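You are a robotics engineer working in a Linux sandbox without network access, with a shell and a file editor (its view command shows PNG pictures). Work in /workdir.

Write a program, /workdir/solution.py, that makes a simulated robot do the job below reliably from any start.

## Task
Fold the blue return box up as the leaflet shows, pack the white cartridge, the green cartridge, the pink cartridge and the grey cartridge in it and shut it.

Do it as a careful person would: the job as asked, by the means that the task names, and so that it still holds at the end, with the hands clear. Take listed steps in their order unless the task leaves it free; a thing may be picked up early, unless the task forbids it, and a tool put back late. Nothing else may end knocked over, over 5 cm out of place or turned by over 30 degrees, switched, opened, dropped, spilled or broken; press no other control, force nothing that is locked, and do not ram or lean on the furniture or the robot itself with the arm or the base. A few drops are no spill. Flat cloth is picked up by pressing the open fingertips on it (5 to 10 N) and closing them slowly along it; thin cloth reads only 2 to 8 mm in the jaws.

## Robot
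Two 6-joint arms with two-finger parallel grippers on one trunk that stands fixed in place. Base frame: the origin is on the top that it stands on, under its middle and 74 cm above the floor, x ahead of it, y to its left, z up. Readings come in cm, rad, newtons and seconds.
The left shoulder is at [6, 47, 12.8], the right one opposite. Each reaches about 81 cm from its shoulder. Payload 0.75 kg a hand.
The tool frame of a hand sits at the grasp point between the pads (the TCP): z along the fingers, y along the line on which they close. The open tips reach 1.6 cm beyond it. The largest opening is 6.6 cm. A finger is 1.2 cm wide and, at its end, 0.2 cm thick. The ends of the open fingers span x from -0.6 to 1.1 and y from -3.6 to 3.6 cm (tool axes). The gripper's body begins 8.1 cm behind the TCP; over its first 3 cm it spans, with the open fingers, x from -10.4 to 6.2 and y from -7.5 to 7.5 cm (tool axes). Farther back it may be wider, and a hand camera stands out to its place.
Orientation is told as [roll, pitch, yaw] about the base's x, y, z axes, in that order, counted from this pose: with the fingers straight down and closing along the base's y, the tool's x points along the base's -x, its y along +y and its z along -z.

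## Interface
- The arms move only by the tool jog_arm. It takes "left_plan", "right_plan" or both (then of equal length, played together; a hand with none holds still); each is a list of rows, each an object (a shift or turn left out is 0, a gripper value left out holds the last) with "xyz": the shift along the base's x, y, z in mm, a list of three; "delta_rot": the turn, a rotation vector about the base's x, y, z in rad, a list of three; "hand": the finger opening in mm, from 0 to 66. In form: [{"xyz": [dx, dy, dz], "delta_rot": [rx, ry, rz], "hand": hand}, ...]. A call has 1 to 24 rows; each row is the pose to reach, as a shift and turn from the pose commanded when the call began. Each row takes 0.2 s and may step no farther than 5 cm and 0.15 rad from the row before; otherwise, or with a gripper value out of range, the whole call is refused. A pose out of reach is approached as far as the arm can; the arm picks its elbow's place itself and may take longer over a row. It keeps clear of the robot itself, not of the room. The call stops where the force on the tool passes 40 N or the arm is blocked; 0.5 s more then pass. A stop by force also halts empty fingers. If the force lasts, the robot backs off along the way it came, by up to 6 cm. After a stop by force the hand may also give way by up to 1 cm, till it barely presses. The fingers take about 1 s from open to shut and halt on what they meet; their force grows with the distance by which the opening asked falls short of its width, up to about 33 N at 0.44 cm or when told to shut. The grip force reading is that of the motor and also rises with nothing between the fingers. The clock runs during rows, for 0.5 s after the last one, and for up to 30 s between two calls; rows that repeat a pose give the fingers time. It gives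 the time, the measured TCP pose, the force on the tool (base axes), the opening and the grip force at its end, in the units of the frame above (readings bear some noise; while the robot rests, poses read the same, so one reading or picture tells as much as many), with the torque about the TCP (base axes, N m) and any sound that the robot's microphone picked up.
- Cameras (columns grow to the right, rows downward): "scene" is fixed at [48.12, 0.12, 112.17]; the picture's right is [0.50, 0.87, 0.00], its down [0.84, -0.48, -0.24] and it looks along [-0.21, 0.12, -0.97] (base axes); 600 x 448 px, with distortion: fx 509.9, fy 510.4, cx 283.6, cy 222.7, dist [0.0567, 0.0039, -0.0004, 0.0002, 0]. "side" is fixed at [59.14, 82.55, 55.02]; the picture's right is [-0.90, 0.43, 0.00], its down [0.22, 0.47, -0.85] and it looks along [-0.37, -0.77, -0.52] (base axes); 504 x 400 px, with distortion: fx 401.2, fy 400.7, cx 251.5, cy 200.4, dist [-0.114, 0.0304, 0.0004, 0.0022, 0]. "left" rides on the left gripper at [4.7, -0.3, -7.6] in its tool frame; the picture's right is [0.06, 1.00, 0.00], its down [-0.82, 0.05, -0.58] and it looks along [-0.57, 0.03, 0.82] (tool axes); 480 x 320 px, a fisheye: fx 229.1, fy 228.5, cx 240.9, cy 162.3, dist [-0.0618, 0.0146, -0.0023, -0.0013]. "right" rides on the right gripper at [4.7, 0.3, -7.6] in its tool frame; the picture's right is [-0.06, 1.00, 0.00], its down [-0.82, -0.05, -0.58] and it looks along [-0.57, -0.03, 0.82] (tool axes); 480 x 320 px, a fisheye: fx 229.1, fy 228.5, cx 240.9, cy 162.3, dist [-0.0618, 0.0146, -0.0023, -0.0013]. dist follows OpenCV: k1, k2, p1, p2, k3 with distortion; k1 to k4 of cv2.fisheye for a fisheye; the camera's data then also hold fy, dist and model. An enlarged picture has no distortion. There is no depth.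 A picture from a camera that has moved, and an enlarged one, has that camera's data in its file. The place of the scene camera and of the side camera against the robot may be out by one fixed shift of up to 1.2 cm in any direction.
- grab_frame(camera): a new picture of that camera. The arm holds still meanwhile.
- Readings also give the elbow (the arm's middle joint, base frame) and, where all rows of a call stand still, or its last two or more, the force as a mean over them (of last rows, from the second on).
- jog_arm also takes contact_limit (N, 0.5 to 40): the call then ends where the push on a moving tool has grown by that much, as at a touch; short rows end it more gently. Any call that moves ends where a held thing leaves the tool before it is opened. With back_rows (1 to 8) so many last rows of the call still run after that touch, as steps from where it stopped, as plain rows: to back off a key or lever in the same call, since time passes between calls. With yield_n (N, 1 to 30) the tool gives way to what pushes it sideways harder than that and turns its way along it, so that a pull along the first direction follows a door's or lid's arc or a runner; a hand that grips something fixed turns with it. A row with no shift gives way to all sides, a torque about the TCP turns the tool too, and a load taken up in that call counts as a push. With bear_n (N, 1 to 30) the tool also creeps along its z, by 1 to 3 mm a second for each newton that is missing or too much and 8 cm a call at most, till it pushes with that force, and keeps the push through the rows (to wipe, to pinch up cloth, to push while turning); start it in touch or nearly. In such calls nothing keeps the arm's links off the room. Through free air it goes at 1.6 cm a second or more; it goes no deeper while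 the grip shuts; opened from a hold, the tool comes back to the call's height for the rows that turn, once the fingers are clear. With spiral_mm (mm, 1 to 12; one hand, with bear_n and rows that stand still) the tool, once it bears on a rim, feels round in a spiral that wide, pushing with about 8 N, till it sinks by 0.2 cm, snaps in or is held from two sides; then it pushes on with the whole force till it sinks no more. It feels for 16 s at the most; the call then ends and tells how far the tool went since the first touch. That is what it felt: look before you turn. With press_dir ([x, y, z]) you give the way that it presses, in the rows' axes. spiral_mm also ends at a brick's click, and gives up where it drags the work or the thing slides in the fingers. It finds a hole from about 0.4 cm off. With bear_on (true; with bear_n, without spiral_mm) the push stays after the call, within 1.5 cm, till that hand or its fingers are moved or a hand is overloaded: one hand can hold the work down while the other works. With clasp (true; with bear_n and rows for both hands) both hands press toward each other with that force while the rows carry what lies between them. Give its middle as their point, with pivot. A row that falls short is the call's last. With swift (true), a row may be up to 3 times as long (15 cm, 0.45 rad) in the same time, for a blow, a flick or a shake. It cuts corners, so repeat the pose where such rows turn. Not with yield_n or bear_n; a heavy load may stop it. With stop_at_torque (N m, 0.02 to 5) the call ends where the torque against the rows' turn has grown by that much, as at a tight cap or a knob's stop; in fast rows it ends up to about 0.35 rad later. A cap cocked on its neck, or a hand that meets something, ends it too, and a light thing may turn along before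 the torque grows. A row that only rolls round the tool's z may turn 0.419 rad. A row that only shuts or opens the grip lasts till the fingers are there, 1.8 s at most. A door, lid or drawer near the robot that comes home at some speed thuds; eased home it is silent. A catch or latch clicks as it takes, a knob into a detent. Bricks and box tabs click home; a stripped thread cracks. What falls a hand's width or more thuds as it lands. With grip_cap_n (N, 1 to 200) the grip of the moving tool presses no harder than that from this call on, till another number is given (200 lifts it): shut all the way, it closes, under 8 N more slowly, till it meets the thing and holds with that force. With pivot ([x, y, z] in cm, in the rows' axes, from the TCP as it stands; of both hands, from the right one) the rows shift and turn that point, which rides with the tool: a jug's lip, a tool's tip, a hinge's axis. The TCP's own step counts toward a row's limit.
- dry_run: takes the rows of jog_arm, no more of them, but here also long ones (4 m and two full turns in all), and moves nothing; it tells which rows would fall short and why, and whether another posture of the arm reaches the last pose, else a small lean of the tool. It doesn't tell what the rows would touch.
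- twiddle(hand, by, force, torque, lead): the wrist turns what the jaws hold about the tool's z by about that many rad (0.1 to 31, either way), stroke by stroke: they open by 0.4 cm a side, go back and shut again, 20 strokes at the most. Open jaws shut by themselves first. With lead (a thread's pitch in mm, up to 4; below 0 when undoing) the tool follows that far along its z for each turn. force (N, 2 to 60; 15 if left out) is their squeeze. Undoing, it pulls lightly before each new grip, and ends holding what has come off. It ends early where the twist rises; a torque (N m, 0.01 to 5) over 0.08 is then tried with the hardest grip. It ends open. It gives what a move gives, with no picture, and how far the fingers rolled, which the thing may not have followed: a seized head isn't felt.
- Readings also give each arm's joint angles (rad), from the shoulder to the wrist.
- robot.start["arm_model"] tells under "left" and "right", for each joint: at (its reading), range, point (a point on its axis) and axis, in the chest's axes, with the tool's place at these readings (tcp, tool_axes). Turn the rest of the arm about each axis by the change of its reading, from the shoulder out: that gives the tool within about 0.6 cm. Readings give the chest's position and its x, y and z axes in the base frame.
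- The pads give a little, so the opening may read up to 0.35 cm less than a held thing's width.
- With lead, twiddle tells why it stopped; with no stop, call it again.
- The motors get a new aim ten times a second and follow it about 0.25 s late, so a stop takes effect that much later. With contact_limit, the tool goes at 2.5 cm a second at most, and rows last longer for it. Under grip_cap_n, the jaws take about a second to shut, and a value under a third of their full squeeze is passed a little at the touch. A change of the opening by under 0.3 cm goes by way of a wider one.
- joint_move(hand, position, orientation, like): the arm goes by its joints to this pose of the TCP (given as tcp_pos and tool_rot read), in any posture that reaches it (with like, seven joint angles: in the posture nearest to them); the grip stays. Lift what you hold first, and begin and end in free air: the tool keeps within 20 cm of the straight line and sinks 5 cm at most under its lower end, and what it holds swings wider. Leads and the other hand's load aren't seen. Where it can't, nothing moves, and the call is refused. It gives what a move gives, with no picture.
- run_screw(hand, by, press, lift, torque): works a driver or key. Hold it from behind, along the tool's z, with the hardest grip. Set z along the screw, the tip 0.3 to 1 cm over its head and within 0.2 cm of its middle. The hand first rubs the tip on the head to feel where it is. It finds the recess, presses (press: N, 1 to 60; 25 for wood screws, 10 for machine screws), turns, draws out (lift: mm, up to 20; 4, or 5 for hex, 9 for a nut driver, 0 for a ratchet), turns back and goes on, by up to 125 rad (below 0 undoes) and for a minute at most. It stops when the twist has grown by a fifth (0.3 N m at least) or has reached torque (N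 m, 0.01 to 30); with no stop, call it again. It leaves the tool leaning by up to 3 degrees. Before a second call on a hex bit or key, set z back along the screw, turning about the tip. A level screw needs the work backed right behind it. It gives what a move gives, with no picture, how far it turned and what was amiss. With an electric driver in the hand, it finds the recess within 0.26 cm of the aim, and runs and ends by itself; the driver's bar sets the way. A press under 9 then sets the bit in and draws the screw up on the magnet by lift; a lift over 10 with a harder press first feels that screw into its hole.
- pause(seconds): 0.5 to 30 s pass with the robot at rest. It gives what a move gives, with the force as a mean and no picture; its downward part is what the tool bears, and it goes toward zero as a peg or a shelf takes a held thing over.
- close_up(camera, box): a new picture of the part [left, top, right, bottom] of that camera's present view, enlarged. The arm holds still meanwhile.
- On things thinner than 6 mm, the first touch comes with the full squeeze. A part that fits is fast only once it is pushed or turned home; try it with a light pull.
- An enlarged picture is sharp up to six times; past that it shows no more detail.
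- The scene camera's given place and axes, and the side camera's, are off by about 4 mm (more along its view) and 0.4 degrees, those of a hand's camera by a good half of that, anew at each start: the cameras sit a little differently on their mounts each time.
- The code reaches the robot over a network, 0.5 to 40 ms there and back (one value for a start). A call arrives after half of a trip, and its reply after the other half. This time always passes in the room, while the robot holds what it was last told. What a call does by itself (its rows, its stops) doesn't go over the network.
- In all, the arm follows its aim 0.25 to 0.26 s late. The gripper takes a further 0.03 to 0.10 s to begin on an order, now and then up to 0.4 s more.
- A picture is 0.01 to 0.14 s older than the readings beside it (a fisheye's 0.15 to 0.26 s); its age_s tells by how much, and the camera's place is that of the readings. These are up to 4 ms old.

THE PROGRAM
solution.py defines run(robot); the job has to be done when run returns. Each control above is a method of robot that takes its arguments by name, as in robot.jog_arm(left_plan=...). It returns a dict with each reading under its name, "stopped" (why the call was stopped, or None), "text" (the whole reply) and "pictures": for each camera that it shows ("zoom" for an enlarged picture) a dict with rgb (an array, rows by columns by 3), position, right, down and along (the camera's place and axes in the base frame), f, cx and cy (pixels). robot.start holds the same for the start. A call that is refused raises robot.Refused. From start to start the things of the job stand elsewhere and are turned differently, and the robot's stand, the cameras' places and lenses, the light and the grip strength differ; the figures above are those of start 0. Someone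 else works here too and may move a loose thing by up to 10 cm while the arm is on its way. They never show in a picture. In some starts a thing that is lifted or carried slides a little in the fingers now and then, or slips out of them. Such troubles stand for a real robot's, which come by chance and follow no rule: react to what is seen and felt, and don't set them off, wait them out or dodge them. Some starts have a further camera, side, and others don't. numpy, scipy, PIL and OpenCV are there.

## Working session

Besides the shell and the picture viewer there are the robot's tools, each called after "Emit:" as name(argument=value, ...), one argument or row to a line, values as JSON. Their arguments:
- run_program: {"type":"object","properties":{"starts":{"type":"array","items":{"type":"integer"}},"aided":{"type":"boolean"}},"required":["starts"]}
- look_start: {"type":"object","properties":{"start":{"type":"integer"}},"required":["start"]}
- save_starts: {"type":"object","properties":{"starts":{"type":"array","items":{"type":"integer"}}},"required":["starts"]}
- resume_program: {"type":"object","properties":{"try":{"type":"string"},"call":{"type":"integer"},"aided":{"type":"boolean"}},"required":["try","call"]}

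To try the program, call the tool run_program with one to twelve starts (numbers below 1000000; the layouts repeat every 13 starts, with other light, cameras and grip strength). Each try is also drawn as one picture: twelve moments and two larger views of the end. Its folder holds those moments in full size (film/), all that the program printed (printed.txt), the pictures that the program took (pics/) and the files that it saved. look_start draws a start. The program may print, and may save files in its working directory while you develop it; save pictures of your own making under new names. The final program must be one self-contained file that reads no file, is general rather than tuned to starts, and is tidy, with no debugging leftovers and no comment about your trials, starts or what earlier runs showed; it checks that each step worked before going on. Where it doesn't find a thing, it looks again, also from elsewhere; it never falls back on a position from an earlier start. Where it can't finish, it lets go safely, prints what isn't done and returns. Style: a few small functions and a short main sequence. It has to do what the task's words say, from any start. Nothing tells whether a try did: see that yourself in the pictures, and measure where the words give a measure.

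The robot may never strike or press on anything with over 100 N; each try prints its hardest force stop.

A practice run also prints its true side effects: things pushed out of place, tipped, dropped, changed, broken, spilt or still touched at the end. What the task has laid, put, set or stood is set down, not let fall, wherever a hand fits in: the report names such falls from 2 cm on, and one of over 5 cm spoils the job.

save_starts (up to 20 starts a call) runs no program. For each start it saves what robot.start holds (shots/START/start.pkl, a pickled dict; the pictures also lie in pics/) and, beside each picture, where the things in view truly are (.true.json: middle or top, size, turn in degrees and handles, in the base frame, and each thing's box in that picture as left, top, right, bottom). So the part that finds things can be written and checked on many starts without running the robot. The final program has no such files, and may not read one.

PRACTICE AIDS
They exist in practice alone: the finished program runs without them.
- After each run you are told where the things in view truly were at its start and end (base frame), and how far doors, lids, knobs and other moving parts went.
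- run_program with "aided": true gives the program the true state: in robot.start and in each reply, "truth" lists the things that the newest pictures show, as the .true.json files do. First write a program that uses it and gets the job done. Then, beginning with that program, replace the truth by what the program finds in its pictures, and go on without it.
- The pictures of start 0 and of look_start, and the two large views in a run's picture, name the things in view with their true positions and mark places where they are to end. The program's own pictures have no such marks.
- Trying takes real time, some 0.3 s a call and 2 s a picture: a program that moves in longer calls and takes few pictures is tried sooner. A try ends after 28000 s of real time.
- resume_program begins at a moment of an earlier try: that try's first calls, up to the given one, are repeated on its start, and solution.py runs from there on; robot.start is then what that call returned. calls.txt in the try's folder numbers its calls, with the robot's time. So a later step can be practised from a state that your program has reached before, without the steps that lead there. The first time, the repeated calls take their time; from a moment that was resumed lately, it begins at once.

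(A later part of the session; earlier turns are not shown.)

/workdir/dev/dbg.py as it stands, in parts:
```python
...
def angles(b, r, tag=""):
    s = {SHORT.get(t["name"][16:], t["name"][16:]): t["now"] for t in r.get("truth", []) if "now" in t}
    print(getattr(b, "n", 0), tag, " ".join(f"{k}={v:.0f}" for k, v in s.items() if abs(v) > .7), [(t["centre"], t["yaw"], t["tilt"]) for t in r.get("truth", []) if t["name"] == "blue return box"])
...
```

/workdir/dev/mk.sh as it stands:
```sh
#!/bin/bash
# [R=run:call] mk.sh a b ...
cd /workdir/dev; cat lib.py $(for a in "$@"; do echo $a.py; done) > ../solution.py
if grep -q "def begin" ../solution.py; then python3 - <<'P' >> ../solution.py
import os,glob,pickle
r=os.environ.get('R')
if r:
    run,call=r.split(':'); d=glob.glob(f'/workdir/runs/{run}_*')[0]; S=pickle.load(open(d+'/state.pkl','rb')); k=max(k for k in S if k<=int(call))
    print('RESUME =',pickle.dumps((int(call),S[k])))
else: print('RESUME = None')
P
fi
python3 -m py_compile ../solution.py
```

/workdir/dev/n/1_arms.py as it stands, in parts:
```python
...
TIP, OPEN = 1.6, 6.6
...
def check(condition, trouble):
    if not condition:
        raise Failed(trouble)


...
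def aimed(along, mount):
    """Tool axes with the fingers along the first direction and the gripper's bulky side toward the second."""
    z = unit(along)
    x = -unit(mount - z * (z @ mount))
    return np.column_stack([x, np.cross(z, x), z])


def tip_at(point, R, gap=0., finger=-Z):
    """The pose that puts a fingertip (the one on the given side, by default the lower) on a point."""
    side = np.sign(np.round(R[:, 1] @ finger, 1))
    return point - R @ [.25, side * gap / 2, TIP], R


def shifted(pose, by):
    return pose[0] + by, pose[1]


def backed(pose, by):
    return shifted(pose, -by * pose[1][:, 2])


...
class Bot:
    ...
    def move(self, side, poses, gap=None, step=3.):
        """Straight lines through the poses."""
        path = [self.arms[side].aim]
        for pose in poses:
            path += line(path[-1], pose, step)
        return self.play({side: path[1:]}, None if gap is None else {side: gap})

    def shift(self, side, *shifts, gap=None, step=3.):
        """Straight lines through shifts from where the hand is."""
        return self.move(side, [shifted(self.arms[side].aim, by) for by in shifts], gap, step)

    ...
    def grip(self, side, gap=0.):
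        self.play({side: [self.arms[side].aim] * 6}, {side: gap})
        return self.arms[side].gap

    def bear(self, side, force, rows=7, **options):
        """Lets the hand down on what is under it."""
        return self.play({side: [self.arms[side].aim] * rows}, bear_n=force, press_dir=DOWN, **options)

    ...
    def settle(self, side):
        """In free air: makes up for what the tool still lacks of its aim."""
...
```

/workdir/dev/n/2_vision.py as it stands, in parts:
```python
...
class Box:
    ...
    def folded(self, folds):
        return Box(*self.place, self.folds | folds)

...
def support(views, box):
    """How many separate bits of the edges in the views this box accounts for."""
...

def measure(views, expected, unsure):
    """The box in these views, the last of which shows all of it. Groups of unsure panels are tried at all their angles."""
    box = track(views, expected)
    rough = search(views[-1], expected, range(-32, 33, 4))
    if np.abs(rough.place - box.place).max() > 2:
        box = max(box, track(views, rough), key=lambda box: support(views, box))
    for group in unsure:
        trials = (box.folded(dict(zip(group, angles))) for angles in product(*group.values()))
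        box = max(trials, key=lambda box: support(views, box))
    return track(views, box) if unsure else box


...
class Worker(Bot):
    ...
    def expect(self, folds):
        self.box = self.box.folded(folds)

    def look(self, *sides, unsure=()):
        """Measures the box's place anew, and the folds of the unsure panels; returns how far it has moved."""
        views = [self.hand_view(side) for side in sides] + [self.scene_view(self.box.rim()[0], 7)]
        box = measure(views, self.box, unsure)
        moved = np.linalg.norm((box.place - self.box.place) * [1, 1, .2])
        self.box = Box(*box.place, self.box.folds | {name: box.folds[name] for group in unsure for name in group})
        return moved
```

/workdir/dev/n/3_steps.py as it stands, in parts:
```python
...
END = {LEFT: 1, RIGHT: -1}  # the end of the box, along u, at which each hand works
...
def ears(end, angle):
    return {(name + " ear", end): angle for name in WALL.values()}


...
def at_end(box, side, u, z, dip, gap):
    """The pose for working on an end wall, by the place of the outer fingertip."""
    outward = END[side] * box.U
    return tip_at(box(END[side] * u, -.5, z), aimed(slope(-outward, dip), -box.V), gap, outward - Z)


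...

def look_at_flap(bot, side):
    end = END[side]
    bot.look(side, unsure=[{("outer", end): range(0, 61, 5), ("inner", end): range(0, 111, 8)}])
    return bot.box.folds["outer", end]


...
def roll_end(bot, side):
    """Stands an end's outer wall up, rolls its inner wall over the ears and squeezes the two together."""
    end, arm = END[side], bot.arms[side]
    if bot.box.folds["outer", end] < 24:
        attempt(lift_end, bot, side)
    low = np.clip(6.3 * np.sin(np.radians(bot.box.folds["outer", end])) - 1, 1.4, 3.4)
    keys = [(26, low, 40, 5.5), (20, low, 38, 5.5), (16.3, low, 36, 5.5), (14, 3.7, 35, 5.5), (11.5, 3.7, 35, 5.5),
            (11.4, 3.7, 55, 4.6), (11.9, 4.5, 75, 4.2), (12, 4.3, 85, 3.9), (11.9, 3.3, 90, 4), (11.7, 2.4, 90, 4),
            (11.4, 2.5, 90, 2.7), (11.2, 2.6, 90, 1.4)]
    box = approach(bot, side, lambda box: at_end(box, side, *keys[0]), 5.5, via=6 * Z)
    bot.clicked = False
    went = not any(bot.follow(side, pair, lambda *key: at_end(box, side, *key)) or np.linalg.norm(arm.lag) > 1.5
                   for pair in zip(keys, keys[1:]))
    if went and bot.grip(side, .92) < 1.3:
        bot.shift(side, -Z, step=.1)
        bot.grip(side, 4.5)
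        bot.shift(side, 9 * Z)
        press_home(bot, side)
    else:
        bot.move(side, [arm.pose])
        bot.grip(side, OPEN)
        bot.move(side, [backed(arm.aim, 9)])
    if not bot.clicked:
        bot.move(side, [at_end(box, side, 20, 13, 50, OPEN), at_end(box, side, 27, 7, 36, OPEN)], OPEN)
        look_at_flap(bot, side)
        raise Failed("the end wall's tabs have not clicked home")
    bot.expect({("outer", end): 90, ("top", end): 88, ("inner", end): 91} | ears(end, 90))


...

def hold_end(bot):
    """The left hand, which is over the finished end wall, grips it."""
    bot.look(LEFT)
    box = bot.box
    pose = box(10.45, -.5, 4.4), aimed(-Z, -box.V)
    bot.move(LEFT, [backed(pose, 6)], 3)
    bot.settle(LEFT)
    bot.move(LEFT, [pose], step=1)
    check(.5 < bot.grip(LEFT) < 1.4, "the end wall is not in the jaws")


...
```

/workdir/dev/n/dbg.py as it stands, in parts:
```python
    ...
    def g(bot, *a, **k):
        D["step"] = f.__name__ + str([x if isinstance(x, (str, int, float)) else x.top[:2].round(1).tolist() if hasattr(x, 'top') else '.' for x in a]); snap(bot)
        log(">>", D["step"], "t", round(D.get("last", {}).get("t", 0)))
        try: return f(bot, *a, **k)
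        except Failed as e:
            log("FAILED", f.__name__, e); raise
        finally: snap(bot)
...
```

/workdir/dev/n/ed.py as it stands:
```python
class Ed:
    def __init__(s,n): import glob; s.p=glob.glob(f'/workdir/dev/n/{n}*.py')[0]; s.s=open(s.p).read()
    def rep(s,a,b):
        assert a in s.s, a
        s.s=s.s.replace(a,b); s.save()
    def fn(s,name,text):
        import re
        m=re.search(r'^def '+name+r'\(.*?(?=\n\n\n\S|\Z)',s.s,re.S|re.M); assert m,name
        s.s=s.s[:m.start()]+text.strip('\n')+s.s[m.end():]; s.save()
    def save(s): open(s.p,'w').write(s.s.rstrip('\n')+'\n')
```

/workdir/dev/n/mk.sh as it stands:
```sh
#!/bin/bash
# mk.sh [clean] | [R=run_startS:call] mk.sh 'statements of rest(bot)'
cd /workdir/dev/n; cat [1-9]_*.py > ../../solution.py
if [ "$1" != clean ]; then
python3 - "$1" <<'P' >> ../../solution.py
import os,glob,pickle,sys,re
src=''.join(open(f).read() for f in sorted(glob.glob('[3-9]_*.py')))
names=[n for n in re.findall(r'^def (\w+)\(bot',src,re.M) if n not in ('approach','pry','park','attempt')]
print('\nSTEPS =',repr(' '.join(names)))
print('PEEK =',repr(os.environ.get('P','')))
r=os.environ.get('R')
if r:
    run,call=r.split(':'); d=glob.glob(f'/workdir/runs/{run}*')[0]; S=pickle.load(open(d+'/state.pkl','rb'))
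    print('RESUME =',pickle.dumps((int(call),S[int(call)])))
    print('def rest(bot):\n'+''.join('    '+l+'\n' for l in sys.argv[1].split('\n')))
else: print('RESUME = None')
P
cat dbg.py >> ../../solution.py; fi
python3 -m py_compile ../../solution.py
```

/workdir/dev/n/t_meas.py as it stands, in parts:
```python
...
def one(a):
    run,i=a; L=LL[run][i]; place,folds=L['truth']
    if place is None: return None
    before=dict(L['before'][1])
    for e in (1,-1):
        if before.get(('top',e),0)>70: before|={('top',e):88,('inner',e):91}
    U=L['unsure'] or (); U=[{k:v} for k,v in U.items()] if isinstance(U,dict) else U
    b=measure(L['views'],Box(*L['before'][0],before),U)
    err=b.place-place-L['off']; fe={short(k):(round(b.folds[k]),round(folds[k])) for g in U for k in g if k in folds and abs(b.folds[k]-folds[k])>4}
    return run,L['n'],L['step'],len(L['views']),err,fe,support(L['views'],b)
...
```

```bash
cd /workdir; cd dev/n; python3 - <<'P'
from ed import Ed
import re
e=Ed('2_')
e.rep('''    for group in unsure:
        trials = (box.folded(dict(zip(group, angles))) for angles in product(*group.values()))
        box = max(trials, key=lambda box: support(views, box))
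''','''    for choices in unsure:
        box = max(map(box.folded, choices), key=lambda box: support(views, box))
''')
e.rep("Groups of unsure panels are tried at all their angles.","Of each list of unsure folds, the best is taken.")
e.rep("for group in unsure for name in group})","for choices in unsure for name in choices[0]})")
e.rep('''def measure(''','''def within(name, least, most, step=2):
    return [{name: angle} for angle in range(least, most + 1, step)]


def measure(''')
e=Ed('3_')
e.fn('look_at_flap','''
def flap(end, outer, roll):
    """The folds of an end's flap: of its outer wall, and of the two creases above it together."""
    return {("outer", end): outer, ("top", end): roll / 2, ("inner", end): roll / 2}


def look_at_flap(bot, side):
    """How far up an end's outer wall stands."""
    states = [*product(range(0, 61, 5), range(0, 131, 10)), (90, 180)]
    bot.look(side, unsure=[[flap(END[side], *state) for state in states]])
    return bot.box.folds["outer", END[side]]
''')
def sub(m):
    a,b,c=map(int,m.groups()[1:]); return f"within({m[1]}, {a}, {(b-1-a)//c*c+a}"+(f", {c})" if c!=2 else ")")
e.s=re.sub(r'\{((?:\([^(){}]*\))|"\w+"|\w+): range\((-?\d+), (\d+), (\d+)\)\}',sub,e.s); e.save()
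a=e.s.index("    if went and bot.grip"); b=e.s.index("def hold_end")
e.s=e.s[:a]+'''    if went and bot.grip(side) < 1.3:
        bot.grip(side, .95)
        bot.bear(side, 10, 6)
    bot.move(side, [arm.pose])
    bot.grip(side, max(4.5, arm.gap + 1))
    bot.move(side, [backed(arm.aim, 9), at_end(box, side, 20, 13, 50, OPEN), at_end(box, side, 25, 7, 36, OPEN)])
    check(look_at_flap(bot, side) > 80, "the end wall springs open")
    press_home(bot, side)
    check(bot.clicked, "the end wall's tabs have not clicked home")
    bot.expect(flap(end, 90, 180) | ears(end, 90))


def press_home(bot, side):
    """Presses on the top of a rolled end wall, which drives its tabs into the base."""
    above = tip_at(bot.box(END[side] * 10.45, -.5, 10), aimed(-Z, -bot.box.V))
    bot.move(side, [shifted(above, 2 * Z + 5 * END[side] * Y), above], 0)
    bot.settle(side)
    bot.shift(side, -2.4 * Z)
    bot.bear(side, 8, 10)
    bot.shift(side, 4 * Z)


'''+e.s[b:]
e.rep("bot.grip(side, max(4.5, arm.gap + 1))","bot.grip(side, min(arm.gap + 3.6, OPEN))")
e.rep('''    above = tip_at(bot.box(END[side] * 10.45, -.5, 10), aimed(-Z, -bot.box.V))
    bot.move(side, [shifted(above, 2 * Z + 5 * END[side] * Y), above], 0)''','''    above = tip_at(bot.box(END[side] * 10.4, -1, 10), aimed(-Z, END[side] * bot.box.U))
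    bot.move(side, [shifted(above, 2 * Z + 5 * END[side] * Y), above], 3)''')
e=Ed('t_meas'); e.rep("U=[{k:v} for k,v in U.items()] if isinstance(U,dict) else U","U=[[{k:a} for a in v] for k,v in U.items()] if isinstance(U,dict) else U")
e.rep("for g in U for k in g if","for g in U for k in g[0] if")
P
cd /workdir; grep -n "unsure=\|within" dev/n/3_steps.py | cut -c1-140
P="press_home" R=077_start1:287 dev/n/mk.sh $'attempt(roll_end, bot, LEFT)\nhold_end(bot)\nbot.shift(RIGHT, 4 * Z, 8 * Z - 8 * Y)\ndrag(bot, LEFT, Box(27, 4, 90))\ntilt_box(bot, -1)\ncrease_ears(bot, RIGHT)\nattempt(roll_end, bot, RIGHT)'
```

```text
174:    bot.look(LEFT, unsure=[within(ear, 0, 40, 4)])
199:    bot.look(LEFT, unsure=[within(name, 0, 94)])
208:    return [within(ear, 0, 120, 4) for ear in ears(end, 0)]
219:    bot.look(side, unsure=[within("back", 56, 90), *unsure_ears(END[side])])
232:    bot.look(LEFT, unsure=[within(("inner", 1), 0, 40, 4)])
252:    bot.look(side, unsure=[[flap(END[side], *state) for state in states]])
287:    bot.look(unsure=[within("back", 60, 94)])
306:        bot.look(side, unsure=[*unsure_ears(end), within(("outer", end), 0, 45, 3)])
521:    bot.look(unsure=[within("back", 82, 92), within("lid", -10, 60)])
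536:    bot.look(side, unsure=[within(wing, 0, 120, 4)])
577:    bot.look(LEFT, RIGHT, unsure=[within("lid", 20, 94)])
590:    bot.look(RIGHT, LEFT, unsure=[within("lid", 50, 94)])
```

Emit:
resume_program(
  try="077_start1",
  call=287,
  aided=true,
)

```text
start 1: the program ran to its end; ended at 646 s after 173 calls; force stops 2, the hardest at 51 N; side effects: filter box right side is still touched; filter box right inner is still touched; filter box flap is still touched; picture: runs/079_start1/film.png
truly, at the start (base frame, cm): blue return box middle [24.1, -5.6, 0.2], turned 91.0 degrees; white cartridge middle [12.6, 25.0, 1.5], turned -71.0 degrees; blue return box inside top [23.7, -5.6, 0.3], turned 91.0 degrees; green cartridge middle [19.0, 26.8, 1.5], turned -77.0 degrees; pink cartridge middle [25.5, 28.7, 1.5], turned -71.0 degrees; grey cartridge middle [31.9, 30.5, 1.5], turned -77.0 degrees; blue return box left inner wall middle [24.7, -26.5, 0.2], turned to 0.0 degrees (shut 90.0, open 0.0); small filter tray middle [22.3, 27.8, 0.6], turned -74.0 degrees; blue return box left wall top middle [24.6, -23.0, 0.2], turned to 0.0 degrees (shut 90.0, open 0.0); blue return box left front ear middle [34.1, -18.8, 0.2], turned to -0.0 degrees (shut 90.0, open 0.0); blue return box left outer wall middle [24.5, -19.6, 0.2], turned to 0.0 degrees (shut 90.0, open 0.0); blue return box right inner wall middle [23.6, 15.4, 0.2], turned to 0.0 degrees (shut 90.0, open 0.0); blue return box left back ear middle [14.8, -19.3, 0.2], turned to 0.0 degrees (shut 90.0, open 0.0); blue return box right wall top middle [23.7, 11.9, 0.2], turned to 0.0 degrees (shut 90.0, open 0.0); blue return box right front ear middle [33.5, 8.2, 0.2], turned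 to -0.0 degrees (shut 90.0, open 0.0)
truly, at the end (base frame, cm): blue return box middle [29.5, 4.0, 0.2], turned 89.0 degrees; white cartridge middle [12.6, 25.0, 1.5], turned -71.0 degrees; blue return box inside top [29.1, 4.0, 0.3], turned 89.0 degrees; green cartridge middle [19.0, 26.8, 1.5], turned -77.0 degrees; pink cartridge middle [25.5, 28.7, 1.5], turned -71.0 degrees; grey cartridge middle [31.9, 30.5, 1.5], turned -77.0 degrees; blue return box right inner wall middle [29.6, 14.2, 3.4], turned to 91.3 degrees (shut 90.0, open 0.0); blue return box right outer wall middle [29.6, 14.8, 3.3], turned to 90.4 degrees (shut 90.0, open 0.0); blue return box right wall top middle [29.6, 14.4, 6.5], turned to 89.1 degrees (shut 90.0, open 0.0); blue return box right front ear middle [33.5, 14.4, 3.4], turned to 90.0 degrees (shut 90.0, open 0.0); blue return box right back ear middle [26.0, 14.5, 3.1], turned to 89.9 degrees (shut 90.0, open 0.0); blue return box left lid wing middle [22.8, -7.9, 13.2], turned to -1.1 degrees (shut 90.0, open 0.0); blue return box left wall top middle [29.3, -6.5, 6.6], turned to 82.2 degrees (shut 90.0, open 0.0); blue return box right lid wing middle [23.1, 16.2, 13.1], turned to -1.4 degrees (shut 90.0, open 0.0); blue return box left inner wall middle [29.3, -6.1, 3.5], turned to 97.0 degrees (shut 90.0, open 0.0); blue return box left outer wall middle [29.3, -6.8, 3.4], turned to 89.6 degrees (shut 90.0, open 0.0)
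truly, parts that move: blue return box left inner wall turns from 90 (shut) to 0 (open) degrees: 0 at the start, 0 to 109.8 on the way, 97 at the end; blue return box left wall top turns from 90 (shut) to 0 (open) degrees: 0 at the start, -0.1 to 97.8 on the way, 82.2 at the end; blue return box left front ear turns from 90 (shut) to 0 (open) degrees: -0 at the start, -0 to 96.3 on the way, 89.7 at the end; blue return box left outer wall turns from 90 (shut) to 0 (open) degrees: 0 at the start, 0 to 90.8 on the way, 89.6 at the end; blue return box right inner wall turns from 90 (shut) to 0 (open) degrees: 0 at the start, 0 to 108.9 on the way, 91.3 at the end; blue return box left back ear turns from 90 (shut) to 0 (open) degrees: 0 at the start, 0 to 90 on the way, 89.6 at the end; blue return box right wall top turns from 90 (shut) to 0 (open) degrees: 0 at the start, 0 to 98.3 on the way, 89.1 at the end; blue return box right front ear turns from 90 (shut) to 0 (open) degrees: -0 at the start, -0 to 92.2 on the way, 90 at the end
```

```bash
cd /workdir; dev/n/lg.sh 079
```

```text
288 >> roll_end['left'] t 399
288 >> lift_end['left'] t 399
290 look [28.8 -4.2 89.9] be+=86 B=91/91 L=0 T=0 fe+=86 F=90/88 i+=9/12 o+=13 be-=66/76 fe-=72/69
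306 >> look_at_flap['left'] t 423
309 look l [29 -4.5 89.7] i+=18/13 o+=44 fe-=72/73 t+=16/20
330 grip 0.0 l tip [10.5 -0.5 2.4] F [10 -17 -1] gap 0.81
331 grip 0.95 l tip [10.6 -0.5 2.4] F [7 -12 -2] gap 0.94
332 ! heard: click, click
332 bear 10 l tip [10.5 -0.7 1.5] F [-1 -2 8] gap 0.97
333 ! stopped in row 1 (left hand): the held thing left the tool
334 grip 4.5600000000000005 l tip [10.2 -1 2.4] F [0 -1 -7] gap 4.56
335 lag [-0.4 -0.4 1.2] l tip [22.7 -0.9 10.8] F [3 -2 5] gap 4.56
335 >> look_at_flap['left'] t 464
338 look l [29 -4.5 89.6] tilt 1 L=0/-0 i+=90 o+=87 t+=90
338 >> press_home['left'] t 465
340 peek [-0.1 -0.1 0.4] 1 l tip [10.4 -1.6 11] F [-8 19 -0] gap 2.97 fe-=72 be-=81 i+=97 t+=82 o+=90 fe+=90
340 lag [-0 -0.5 1] l tip [10.4 -1.6 11] F [-8 19 -0] gap 2.97
345 ! stopped in row 1 (left hand): the force on the tool passed its limit at 51 N (the readings are from after the stop)
345 lag [-0.2 -0.5 2.4] l tip [10 -1.5 10.5] F [-2 4 -2] gap 2.97
347 peek [-0.3 -0.3 2.4] l tip [10.4 -1.3 6.8] F [2 -3 12] gap 2.93 be-=83 i+=92 t+=87 be+=90
347 bear 8 l tip [10.4 -1.3 6.8] F [2 -3 12] gap 2.93
348 >> hold_end[] t 483
351 look l [28.4 -4.7 92.5] err [-0.3 0.1 0.5] be+=90/90 fe+=90/90 i+=90/92 o+=90/90 be-=66/83 t+=90/87
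352 lag [0.2 0 1.2] l tip [10.7 -0.1 10] F [-3 7 -4] gap 2.95
357 grip 0.0 l tip [10.6 -0.3 3] F [1 -2 8] gap 0.85
358 lag [0 -0.8 0.9] r tip [-16.4 -1.1 15.1] F [10 3 -4] gap 6.01
358 >> drag['left', '.'] t 497
362 look [27.6 3.5 91.4] err [-0.3 0.2 0.4] tilt 2
362 >> tilt_box[-1] t 501
363 >> crease_ears['right'] t 503
365 look [27.5 3.4 91.8] err [-0.3 0 0.8]
373 look r [27.6 3.4 91.7] err [-0.3 -0 0.7] be-=66/67
386 look r [27.6 3.4 91.4] be-=80 fe-=83/85 o-=1
401 look r [27.5 3.4 91.1] err [-0.2 0.1 1.1] F=90/85 be-=85 fe-=87/90 o-=-0
401 >> roll_end['right'] t 562
401 >> lift_end['right'] t 562
403 look [27.5 3.4 91.1] err [-0.3 0.1 1.1]
410 look r [27.6 3.4 91.1] err [-0.2 0 1.1]
412 >> tilt_box[4] t 574
414 >> tilt_box[-1] t 576
417 >> look_at_flap['right'] t 586
420 look r [27.9 3.6 91.9] o-=44 t-=15/29 i-=17/1
442 grip 0.0 r tip [-10.7 -0.4 2.6] F [4 8 -1] gap 0.84
443 grip 0.95 r tip [-10.8 -0.5 2.5] F [1 4 -4] gap 0.97
444 ! heard: click, click
444 bear 10 r tip [-10.7 -0.8 1.7] F [1 0 9] gap 1.05
446 grip 4.59 r tip [-10.7 -0.8 2] F [-3 -6 -1] gap 4.6
447 >> look_at_flap['right'] t 627
450 look r [27.8 3.3 91.6] err [-0.4 -0 0.6] o-=88 t-=90/82 i-=90
450 >> press_home['right'] t 628
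452 peek [0.2 0 -1.6] r tip [-10.6 -0.8 10.2] F [-8 -22 1] gap 3.0 fe-=90 o-=90 t-=82 i-=97 t+=89
457 ! stopped in row 1 (right hand): the force on the tool passed its limit at 46 N (the readings are from after the stop)
457 lag [0.2 0 2.2] r tip [-10.2 -1.1 10] F [-5 -8 -1] gap 3.0
459 peek [0.4 0.7 -2.6] r tip [-10.3 -1.3 10.2] F [4 -3 18] gap 3.0
459 bear 8 r tip [-10.3 -1.3 10.2] F [4 -3 18] gap 3.0
```

```bash
cd /workdir; ls; ls dev/n; wc -l dev/n/*.py; cat dev/n/1_arms.py
```

```text
__pycache__
dev
pics
runs
shots
solution.py
start0
view
1_arms.py
2_vision.py
3_steps.py
4_main.py
dbg.py
ed.py
lg.sh
mk.sh
t_cal.py
t_look.py
t_meas.py
  273 dev/n/1_arms.py
  323 dev/n/2_vision.py
  608 dev/n/3_steps.py
   11 dev/n/4_main.py
   96 dev/n/dbg.py
   10 dev/n/ed.py
   23 dev/n/t_cal.py
   32 dev/n/t_look.py
   22 dev/n/t_meas.py
 1398 total
"""Folds the blue return box, packs the four cartridges in it and shuts it. Lengths are in cm."""
import re
from collections import namedtuple
from itertools import compress, product, starmap

import cv2
import numpy as np
from scipy.ndimage import maximum_filter1d
from scipy.optimize import least_squares
from scipy.spatial.transform import Rotation

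X, Y, Z = np.eye(3)
DOWN = [0, 0, -1]
LEFT, RIGHT = SIDES = ("left", "right")
SHOULDER = {LEFT: np.array([6, 47, 12.8]), RIGHT: np.array([6, -47, 12.8])}
UPPER_ARM, FOREARM, WRIST, ELBOW_CRANK = 30.6, 30.0, 20.0, .1974
GIVE = 6e-5  # how far an arm gives, per newton and squared reach
TIP, OPEN = 1.6, 6.6
HANGING = np.diag([-1., 1, -1])


class Failed(Exception):
    """A step did not come off."""


def check(condition, trouble):
    if not condition:
        raise Failed(trouble)


# ---------------------------------------------------------------- poses: (position, tool axes)

def unit(v):
    return np.asarray(v, float) / (np.linalg.norm(v, axis=-1, keepdims=True) + 1e-12)


def rot(v):
    return Rotation.from_rotvec(v).as_matrix()


def rotvec(R):
    return Rotation.from_matrix(R).as_rotvec()


def slope(toward, degrees):
    """The direction that dips by so many degrees below a level one."""
    return np.cos(np.radians(degrees)) * toward - np.sin(np.radians(degrees)) * Z


def aimed(along, mount):
    """Tool axes with the fingers along the first direction and the gripper's bulky side toward the second."""
    z = unit(along)
    x = -unit(mount - z * (z @ mount))
    return np.column_stack([x, np.cross(z, x), z])


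def tip_at(point, R, gap=0., finger=-Z):
    """The pose that puts a fingertip (the one on the given side, by default the lower) on a point."""
    side = np.sign(np.round(R[:, 1] @ finger, 1))
    return point - R @ [.25, side * gap / 2, TIP], R


def shifted(pose, by):
    return pose[0] + by, pose[1]


def backed(pose, by):
    return shifted(pose, -by * pose[1][:, 2])


def twisted(pose, twist):
    return pose[0] + twist[:3], rot(twist[3:]) @ pose[1]


def between(a, b):
    """The twist that leads from one pose to another."""
    return np.r_[b[0] - a[0], rotvec(b[1] @ a[1].T)]


def line(a, b, step=3., rows=1):
    """Poses from a (left out) to b."""
    twist = between(a, b)
    count = int(np.ceil(max(rows, np.linalg.norm(twist[:3]) / step, np.linalg.norm(twist[3:]) / .1)))
    return [twisted(a, twist * k / count) for k in range(1, count + 1)]


# ---------------------------------------------------------------- the arms

def joints(side, pose, raised):
    """The joints' angles at a pose, the wrist bent up (raised) or down, and the tool's twist for a turn of each."""
    p, R = pose
    shoulder, wrist = SHOULDER[side], p - WRIST * R[:, 2]
    d = wrist - shoulder
    out = unit([d[0], d[1], 0])
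    far = min(np.linalg.norm(d), UPPER_ARM + FOREARM - .01)
    lift = np.arctan2(d[2], d @ out) + np.arccos((UPPER_ARM**2 + far**2 - FOREARM**2) / (2 * UPPER_ARM * far))
    bend = np.arccos((UPPER_ARM**2 + FOREARM**2 - far**2) / (2 * UPPER_ARM * FOREARM))
    elbow = shoulder + UPPER_ARM * (np.cos(lift) * out + np.sin(lift) * Z)
    along, across = -np.cos(lift + bend) * out - np.sin(lift + bend) * Z, np.cross(Z, out)
    below, way, mirror = np.cross(across, along), -1 if raised else 1, -1 if side == LEFT else 1
    pitch = way * np.arccos(np.clip(R[:, 2] @ along, -1, 1))
    swivel = np.arctan2(way * R[:, 2] @ across, way * R[:, 2] @ below)
    x = rot(along * swivel) @ rot(across * pitch) @ below
    roll = np.arctan2(np.cross(x, R[:, 0]) @ R[:, 2], x @ R[:, 0])
    angles = [mirror * np.arctan2(d[1], d[0]), np.pi / 2 - lift - ELBOW_CRANK, np.pi - bend + ELBOW_CRANK,
              mirror * swivel, pitch, mirror * roll]
    axes = np.array([mirror * Z, across, across, mirror * along, rot(along * swivel) @ across, mirror * R[:, 2]])
    points = np.array([shoulder, shoulder, elbow, wrist, wrist, wrist])
    return np.array(angles), np.hstack([np.cross(axes, p - points), axes]).T


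class Arm:
    """One arm's true pose and aim, with allowances for its joints' offsets, sag and friction."""

    def __init__(self, side, reading):
        self.side = side
        self.errors = np.zeros(15)  # six joints' offsets, the shift of its foot, the shift and turn of its camera
        self.sag, self.drag, self.adrift = np.zeros(6), np.zeros(3), False
        self.read(reading)
        self.aim = self.sent = self.pose

    def read(self, reading):
        turn = Rotation.from_euler("xyz", reading[self.side + "_tool_rot"]).as_matrix()
        self.told = np.array(reading[self.side + "_tcp_pos"]), turn @ HANGING
        self.raised = reading[self.side + "_joint angles"][5] < 0
        self.gap = reading[self.side + "_finger_gap"]

    def error(self, pose, raised):
        """The twist from where the tool is read to where it is."""
        return joints(self.side, pose, raised)[1] @ self.errors[:6] + np.r_[self.errors[6:9], 0, 0, 0]

    @property
    def pose(self):
        return twisted(self.told, self.error(self.told, self.raised))

    @property
    def lag(self):
        return self.pose[0] - self.aim[0]

    def lead(self, pose):
        """The twist by which a command has to lead this pose, apart from the sag."""
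        reach = np.linalg.norm((backed(pose, 10)[0] - SHOULDER[self.side])[:2])
        friction = joints(self.side, pose, self.raised)[1][:, :3] @ (self.drag * [.0035, .00033 * reach, .007])
        return friction - self.error(pose, self.raised)

    def command(self, pose):
        """The pose to ask for so that the tool gets from its last aim to this one."""
        turn = joints(self.side, pose, self.raised)[0] - joints(self.side, self.aim, self.raised)[0]
        self.drag = np.clip(self.drag + turn[:3] / .002, -1, 1)
        self.aim = pose
        return twisted(pose, self.sag + self.lead(pose))

    def guess(self, press=0):
        """After the robot has changed its command by itself: aims at the present pose, or below it if it presses."""
        self.aim = shifted(self.pose, -GIVE * press * np.sum((self.pose[0] - SHOULDER[self.side])[:2]**2) * Z)
        self.sent, self.adrift = self.command(self.aim), True

    def learn(self):
        """In free air: takes the present pose as the aim and keeps what it lags behind the command."""
        if self.adrift:
            self.guess()
        self.aim, self.adrift = self.pose, False
        self.sag = between(self.aim, self.sent) - self.lead(self.aim)

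    def rows(self, path):
        """Rows for jog_arm that lead through the poses."""
        rows, start = [], self.sent
        for pose in path:
            step = between(self.sent, self.command(pose))
            excess = max(1, np.linalg.norm(step[:3]) / 4.9, np.linalg.norm(step[3:]) / .148)
            self.sent = twisted(self.sent, step / excess)
            twist = between(start, self.sent)
            rows.append({"xyz": (10 * twist[:3]).tolist(), "delta_rot": twist[3:].tolist()})
        return rows


class Bot:
    """The robot's moves, in true poses."""

    def __init__(self, robot):
        self.robot = robot
        self.arms = {side: Arm(side, robot.start) for side in SIDES}
        self.clicked, self.short = False, False

    def call(self, name, **args):
        reply = getattr(self.robot, name)(**args)
        if "left_tcp_pos" in reply:
            for arm in self.arms.values():
                arm.read(reply)
            self.clicked |= "click" in reply["text"]
            self.short = "out of reach" in reply["text"]
        return reply

    def play(self, paths, gaps=None, **options):
        """Runs the hands through lists of poses; returns why it ended early, if it did."""
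        done, count = 0, max(map(len, paths.values()))
        while done < count:
            part = range(done, min(done + 24, count))
            plans = {side + "_plan": self.arms[side].rows([path[min(k, len(path) - 1)] for k in part])
                     for side, path in paths.items()}
            for side, gap in (gaps or {}).items():
                for row, k in zip(plans[side + "_plan"], part):
                    row["hand"] = 10. * np.broadcast_to(gap, count)[k]
            stopped = self.call("jog_arm", **plans, **options)["stopped"]
            for arm in map(self.arms.get, paths):
                if stopped:
                    arm.sent, arm.aim, arm.adrift = arm.told, arm.pose, False
                elif self.short or "bear_n" in options:
                    arm.guess(options.get("bear_n", 0))
            if stopped and "held thing left" in stopped:
                done += int(re.search(r"row (\d+)", stopped)[1])
            elif stopped or self.short:
                return stopped or "out of reach"
            else:
                done = part.stop
        return None

    def move(self, side, poses, gap=None, step=3.):
        """Straight lines through the poses."""
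        path = [self.arms[side].aim]
        for pose in poses:
            path += line(path[-1], pose, step)
        return self.play({side: path[1:]}, None if gap is None else {side: gap})

    def shift(self, side, *shifts, gap=None, step=3.):
        """Straight lines through shifts from where the hand is."""
        return self.move(side, [shifted(self.arms[side].aim, by) for by in shifts], gap, step)

    def follow(self, side, keys, pose):
        """Runs through the poses given by rows of key values, the last of which is the opening."""
        values = np.concatenate([np.linspace(a, b, 5)[1:] for a, b in zip(keys, keys[1:])])
        return self.play({side: [pose(*value) for value in values]}, {side: values[:, -1]})

    def grip(self, side, gap=0.):
        self.play({side: [self.arms[side].aim] * 6}, {side: gap})
        return self.arms[side].gap

    def bear(self, side, force, rows=7, **options):
        """Lets the hand down on what is under it."""
        return self.play({side: [self.arms[side].aim] * rows}, bear_n=force, press_dir=DOWN, **options)

    def try_swing(self, side, pose, raised=False):
        """By the joints, through free air; returns whether the robot found a way."""
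        arm = self.arms[side]
        p, R = goal = twisted(pose, -arm.error(pose, raised))
        before, after = joints(side, arm.told, arm.raised)[0], joints(side, goal, raised)[0]
        try:
            self.call("joint_move", hand=side, position=p.tolist(), like=np.insert(after, 2, 0).tolist(),
                      orientation=Rotation.from_matrix(R @ HANGING).as_euler("xyz").tolist())
        except self.robot.Refused:
            return False
        arm.sent, arm.drag, arm.adrift = goal, np.sign(after - before)[:3], False
        arm.learn()
        return True

    def park(self, side):
        self.try_swing(side, (SHOULDER[side] * [0, .94, 0] + [26, 0, 26], aimed(-Z, X)))

    def swing(self, side, pose, raised=False):
        if not self.try_swing(side, pose, raised):
            self.park(side)
            check(self.try_swing(side, pose, raised), f"the {side} arm finds no way")

    def settle(self, side):
        """In free air: makes up for what the tool still lacks of its aim."""
        arm = self.arms[side]
        goal = arm.aim
        for _ in range(4):
            arm.learn()
            if np.linalg.norm(goal[0] - arm.pose[0]) < .12 or self.short:
                return
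            self.play({side: [goal] * 2})
        arm.learn()
```

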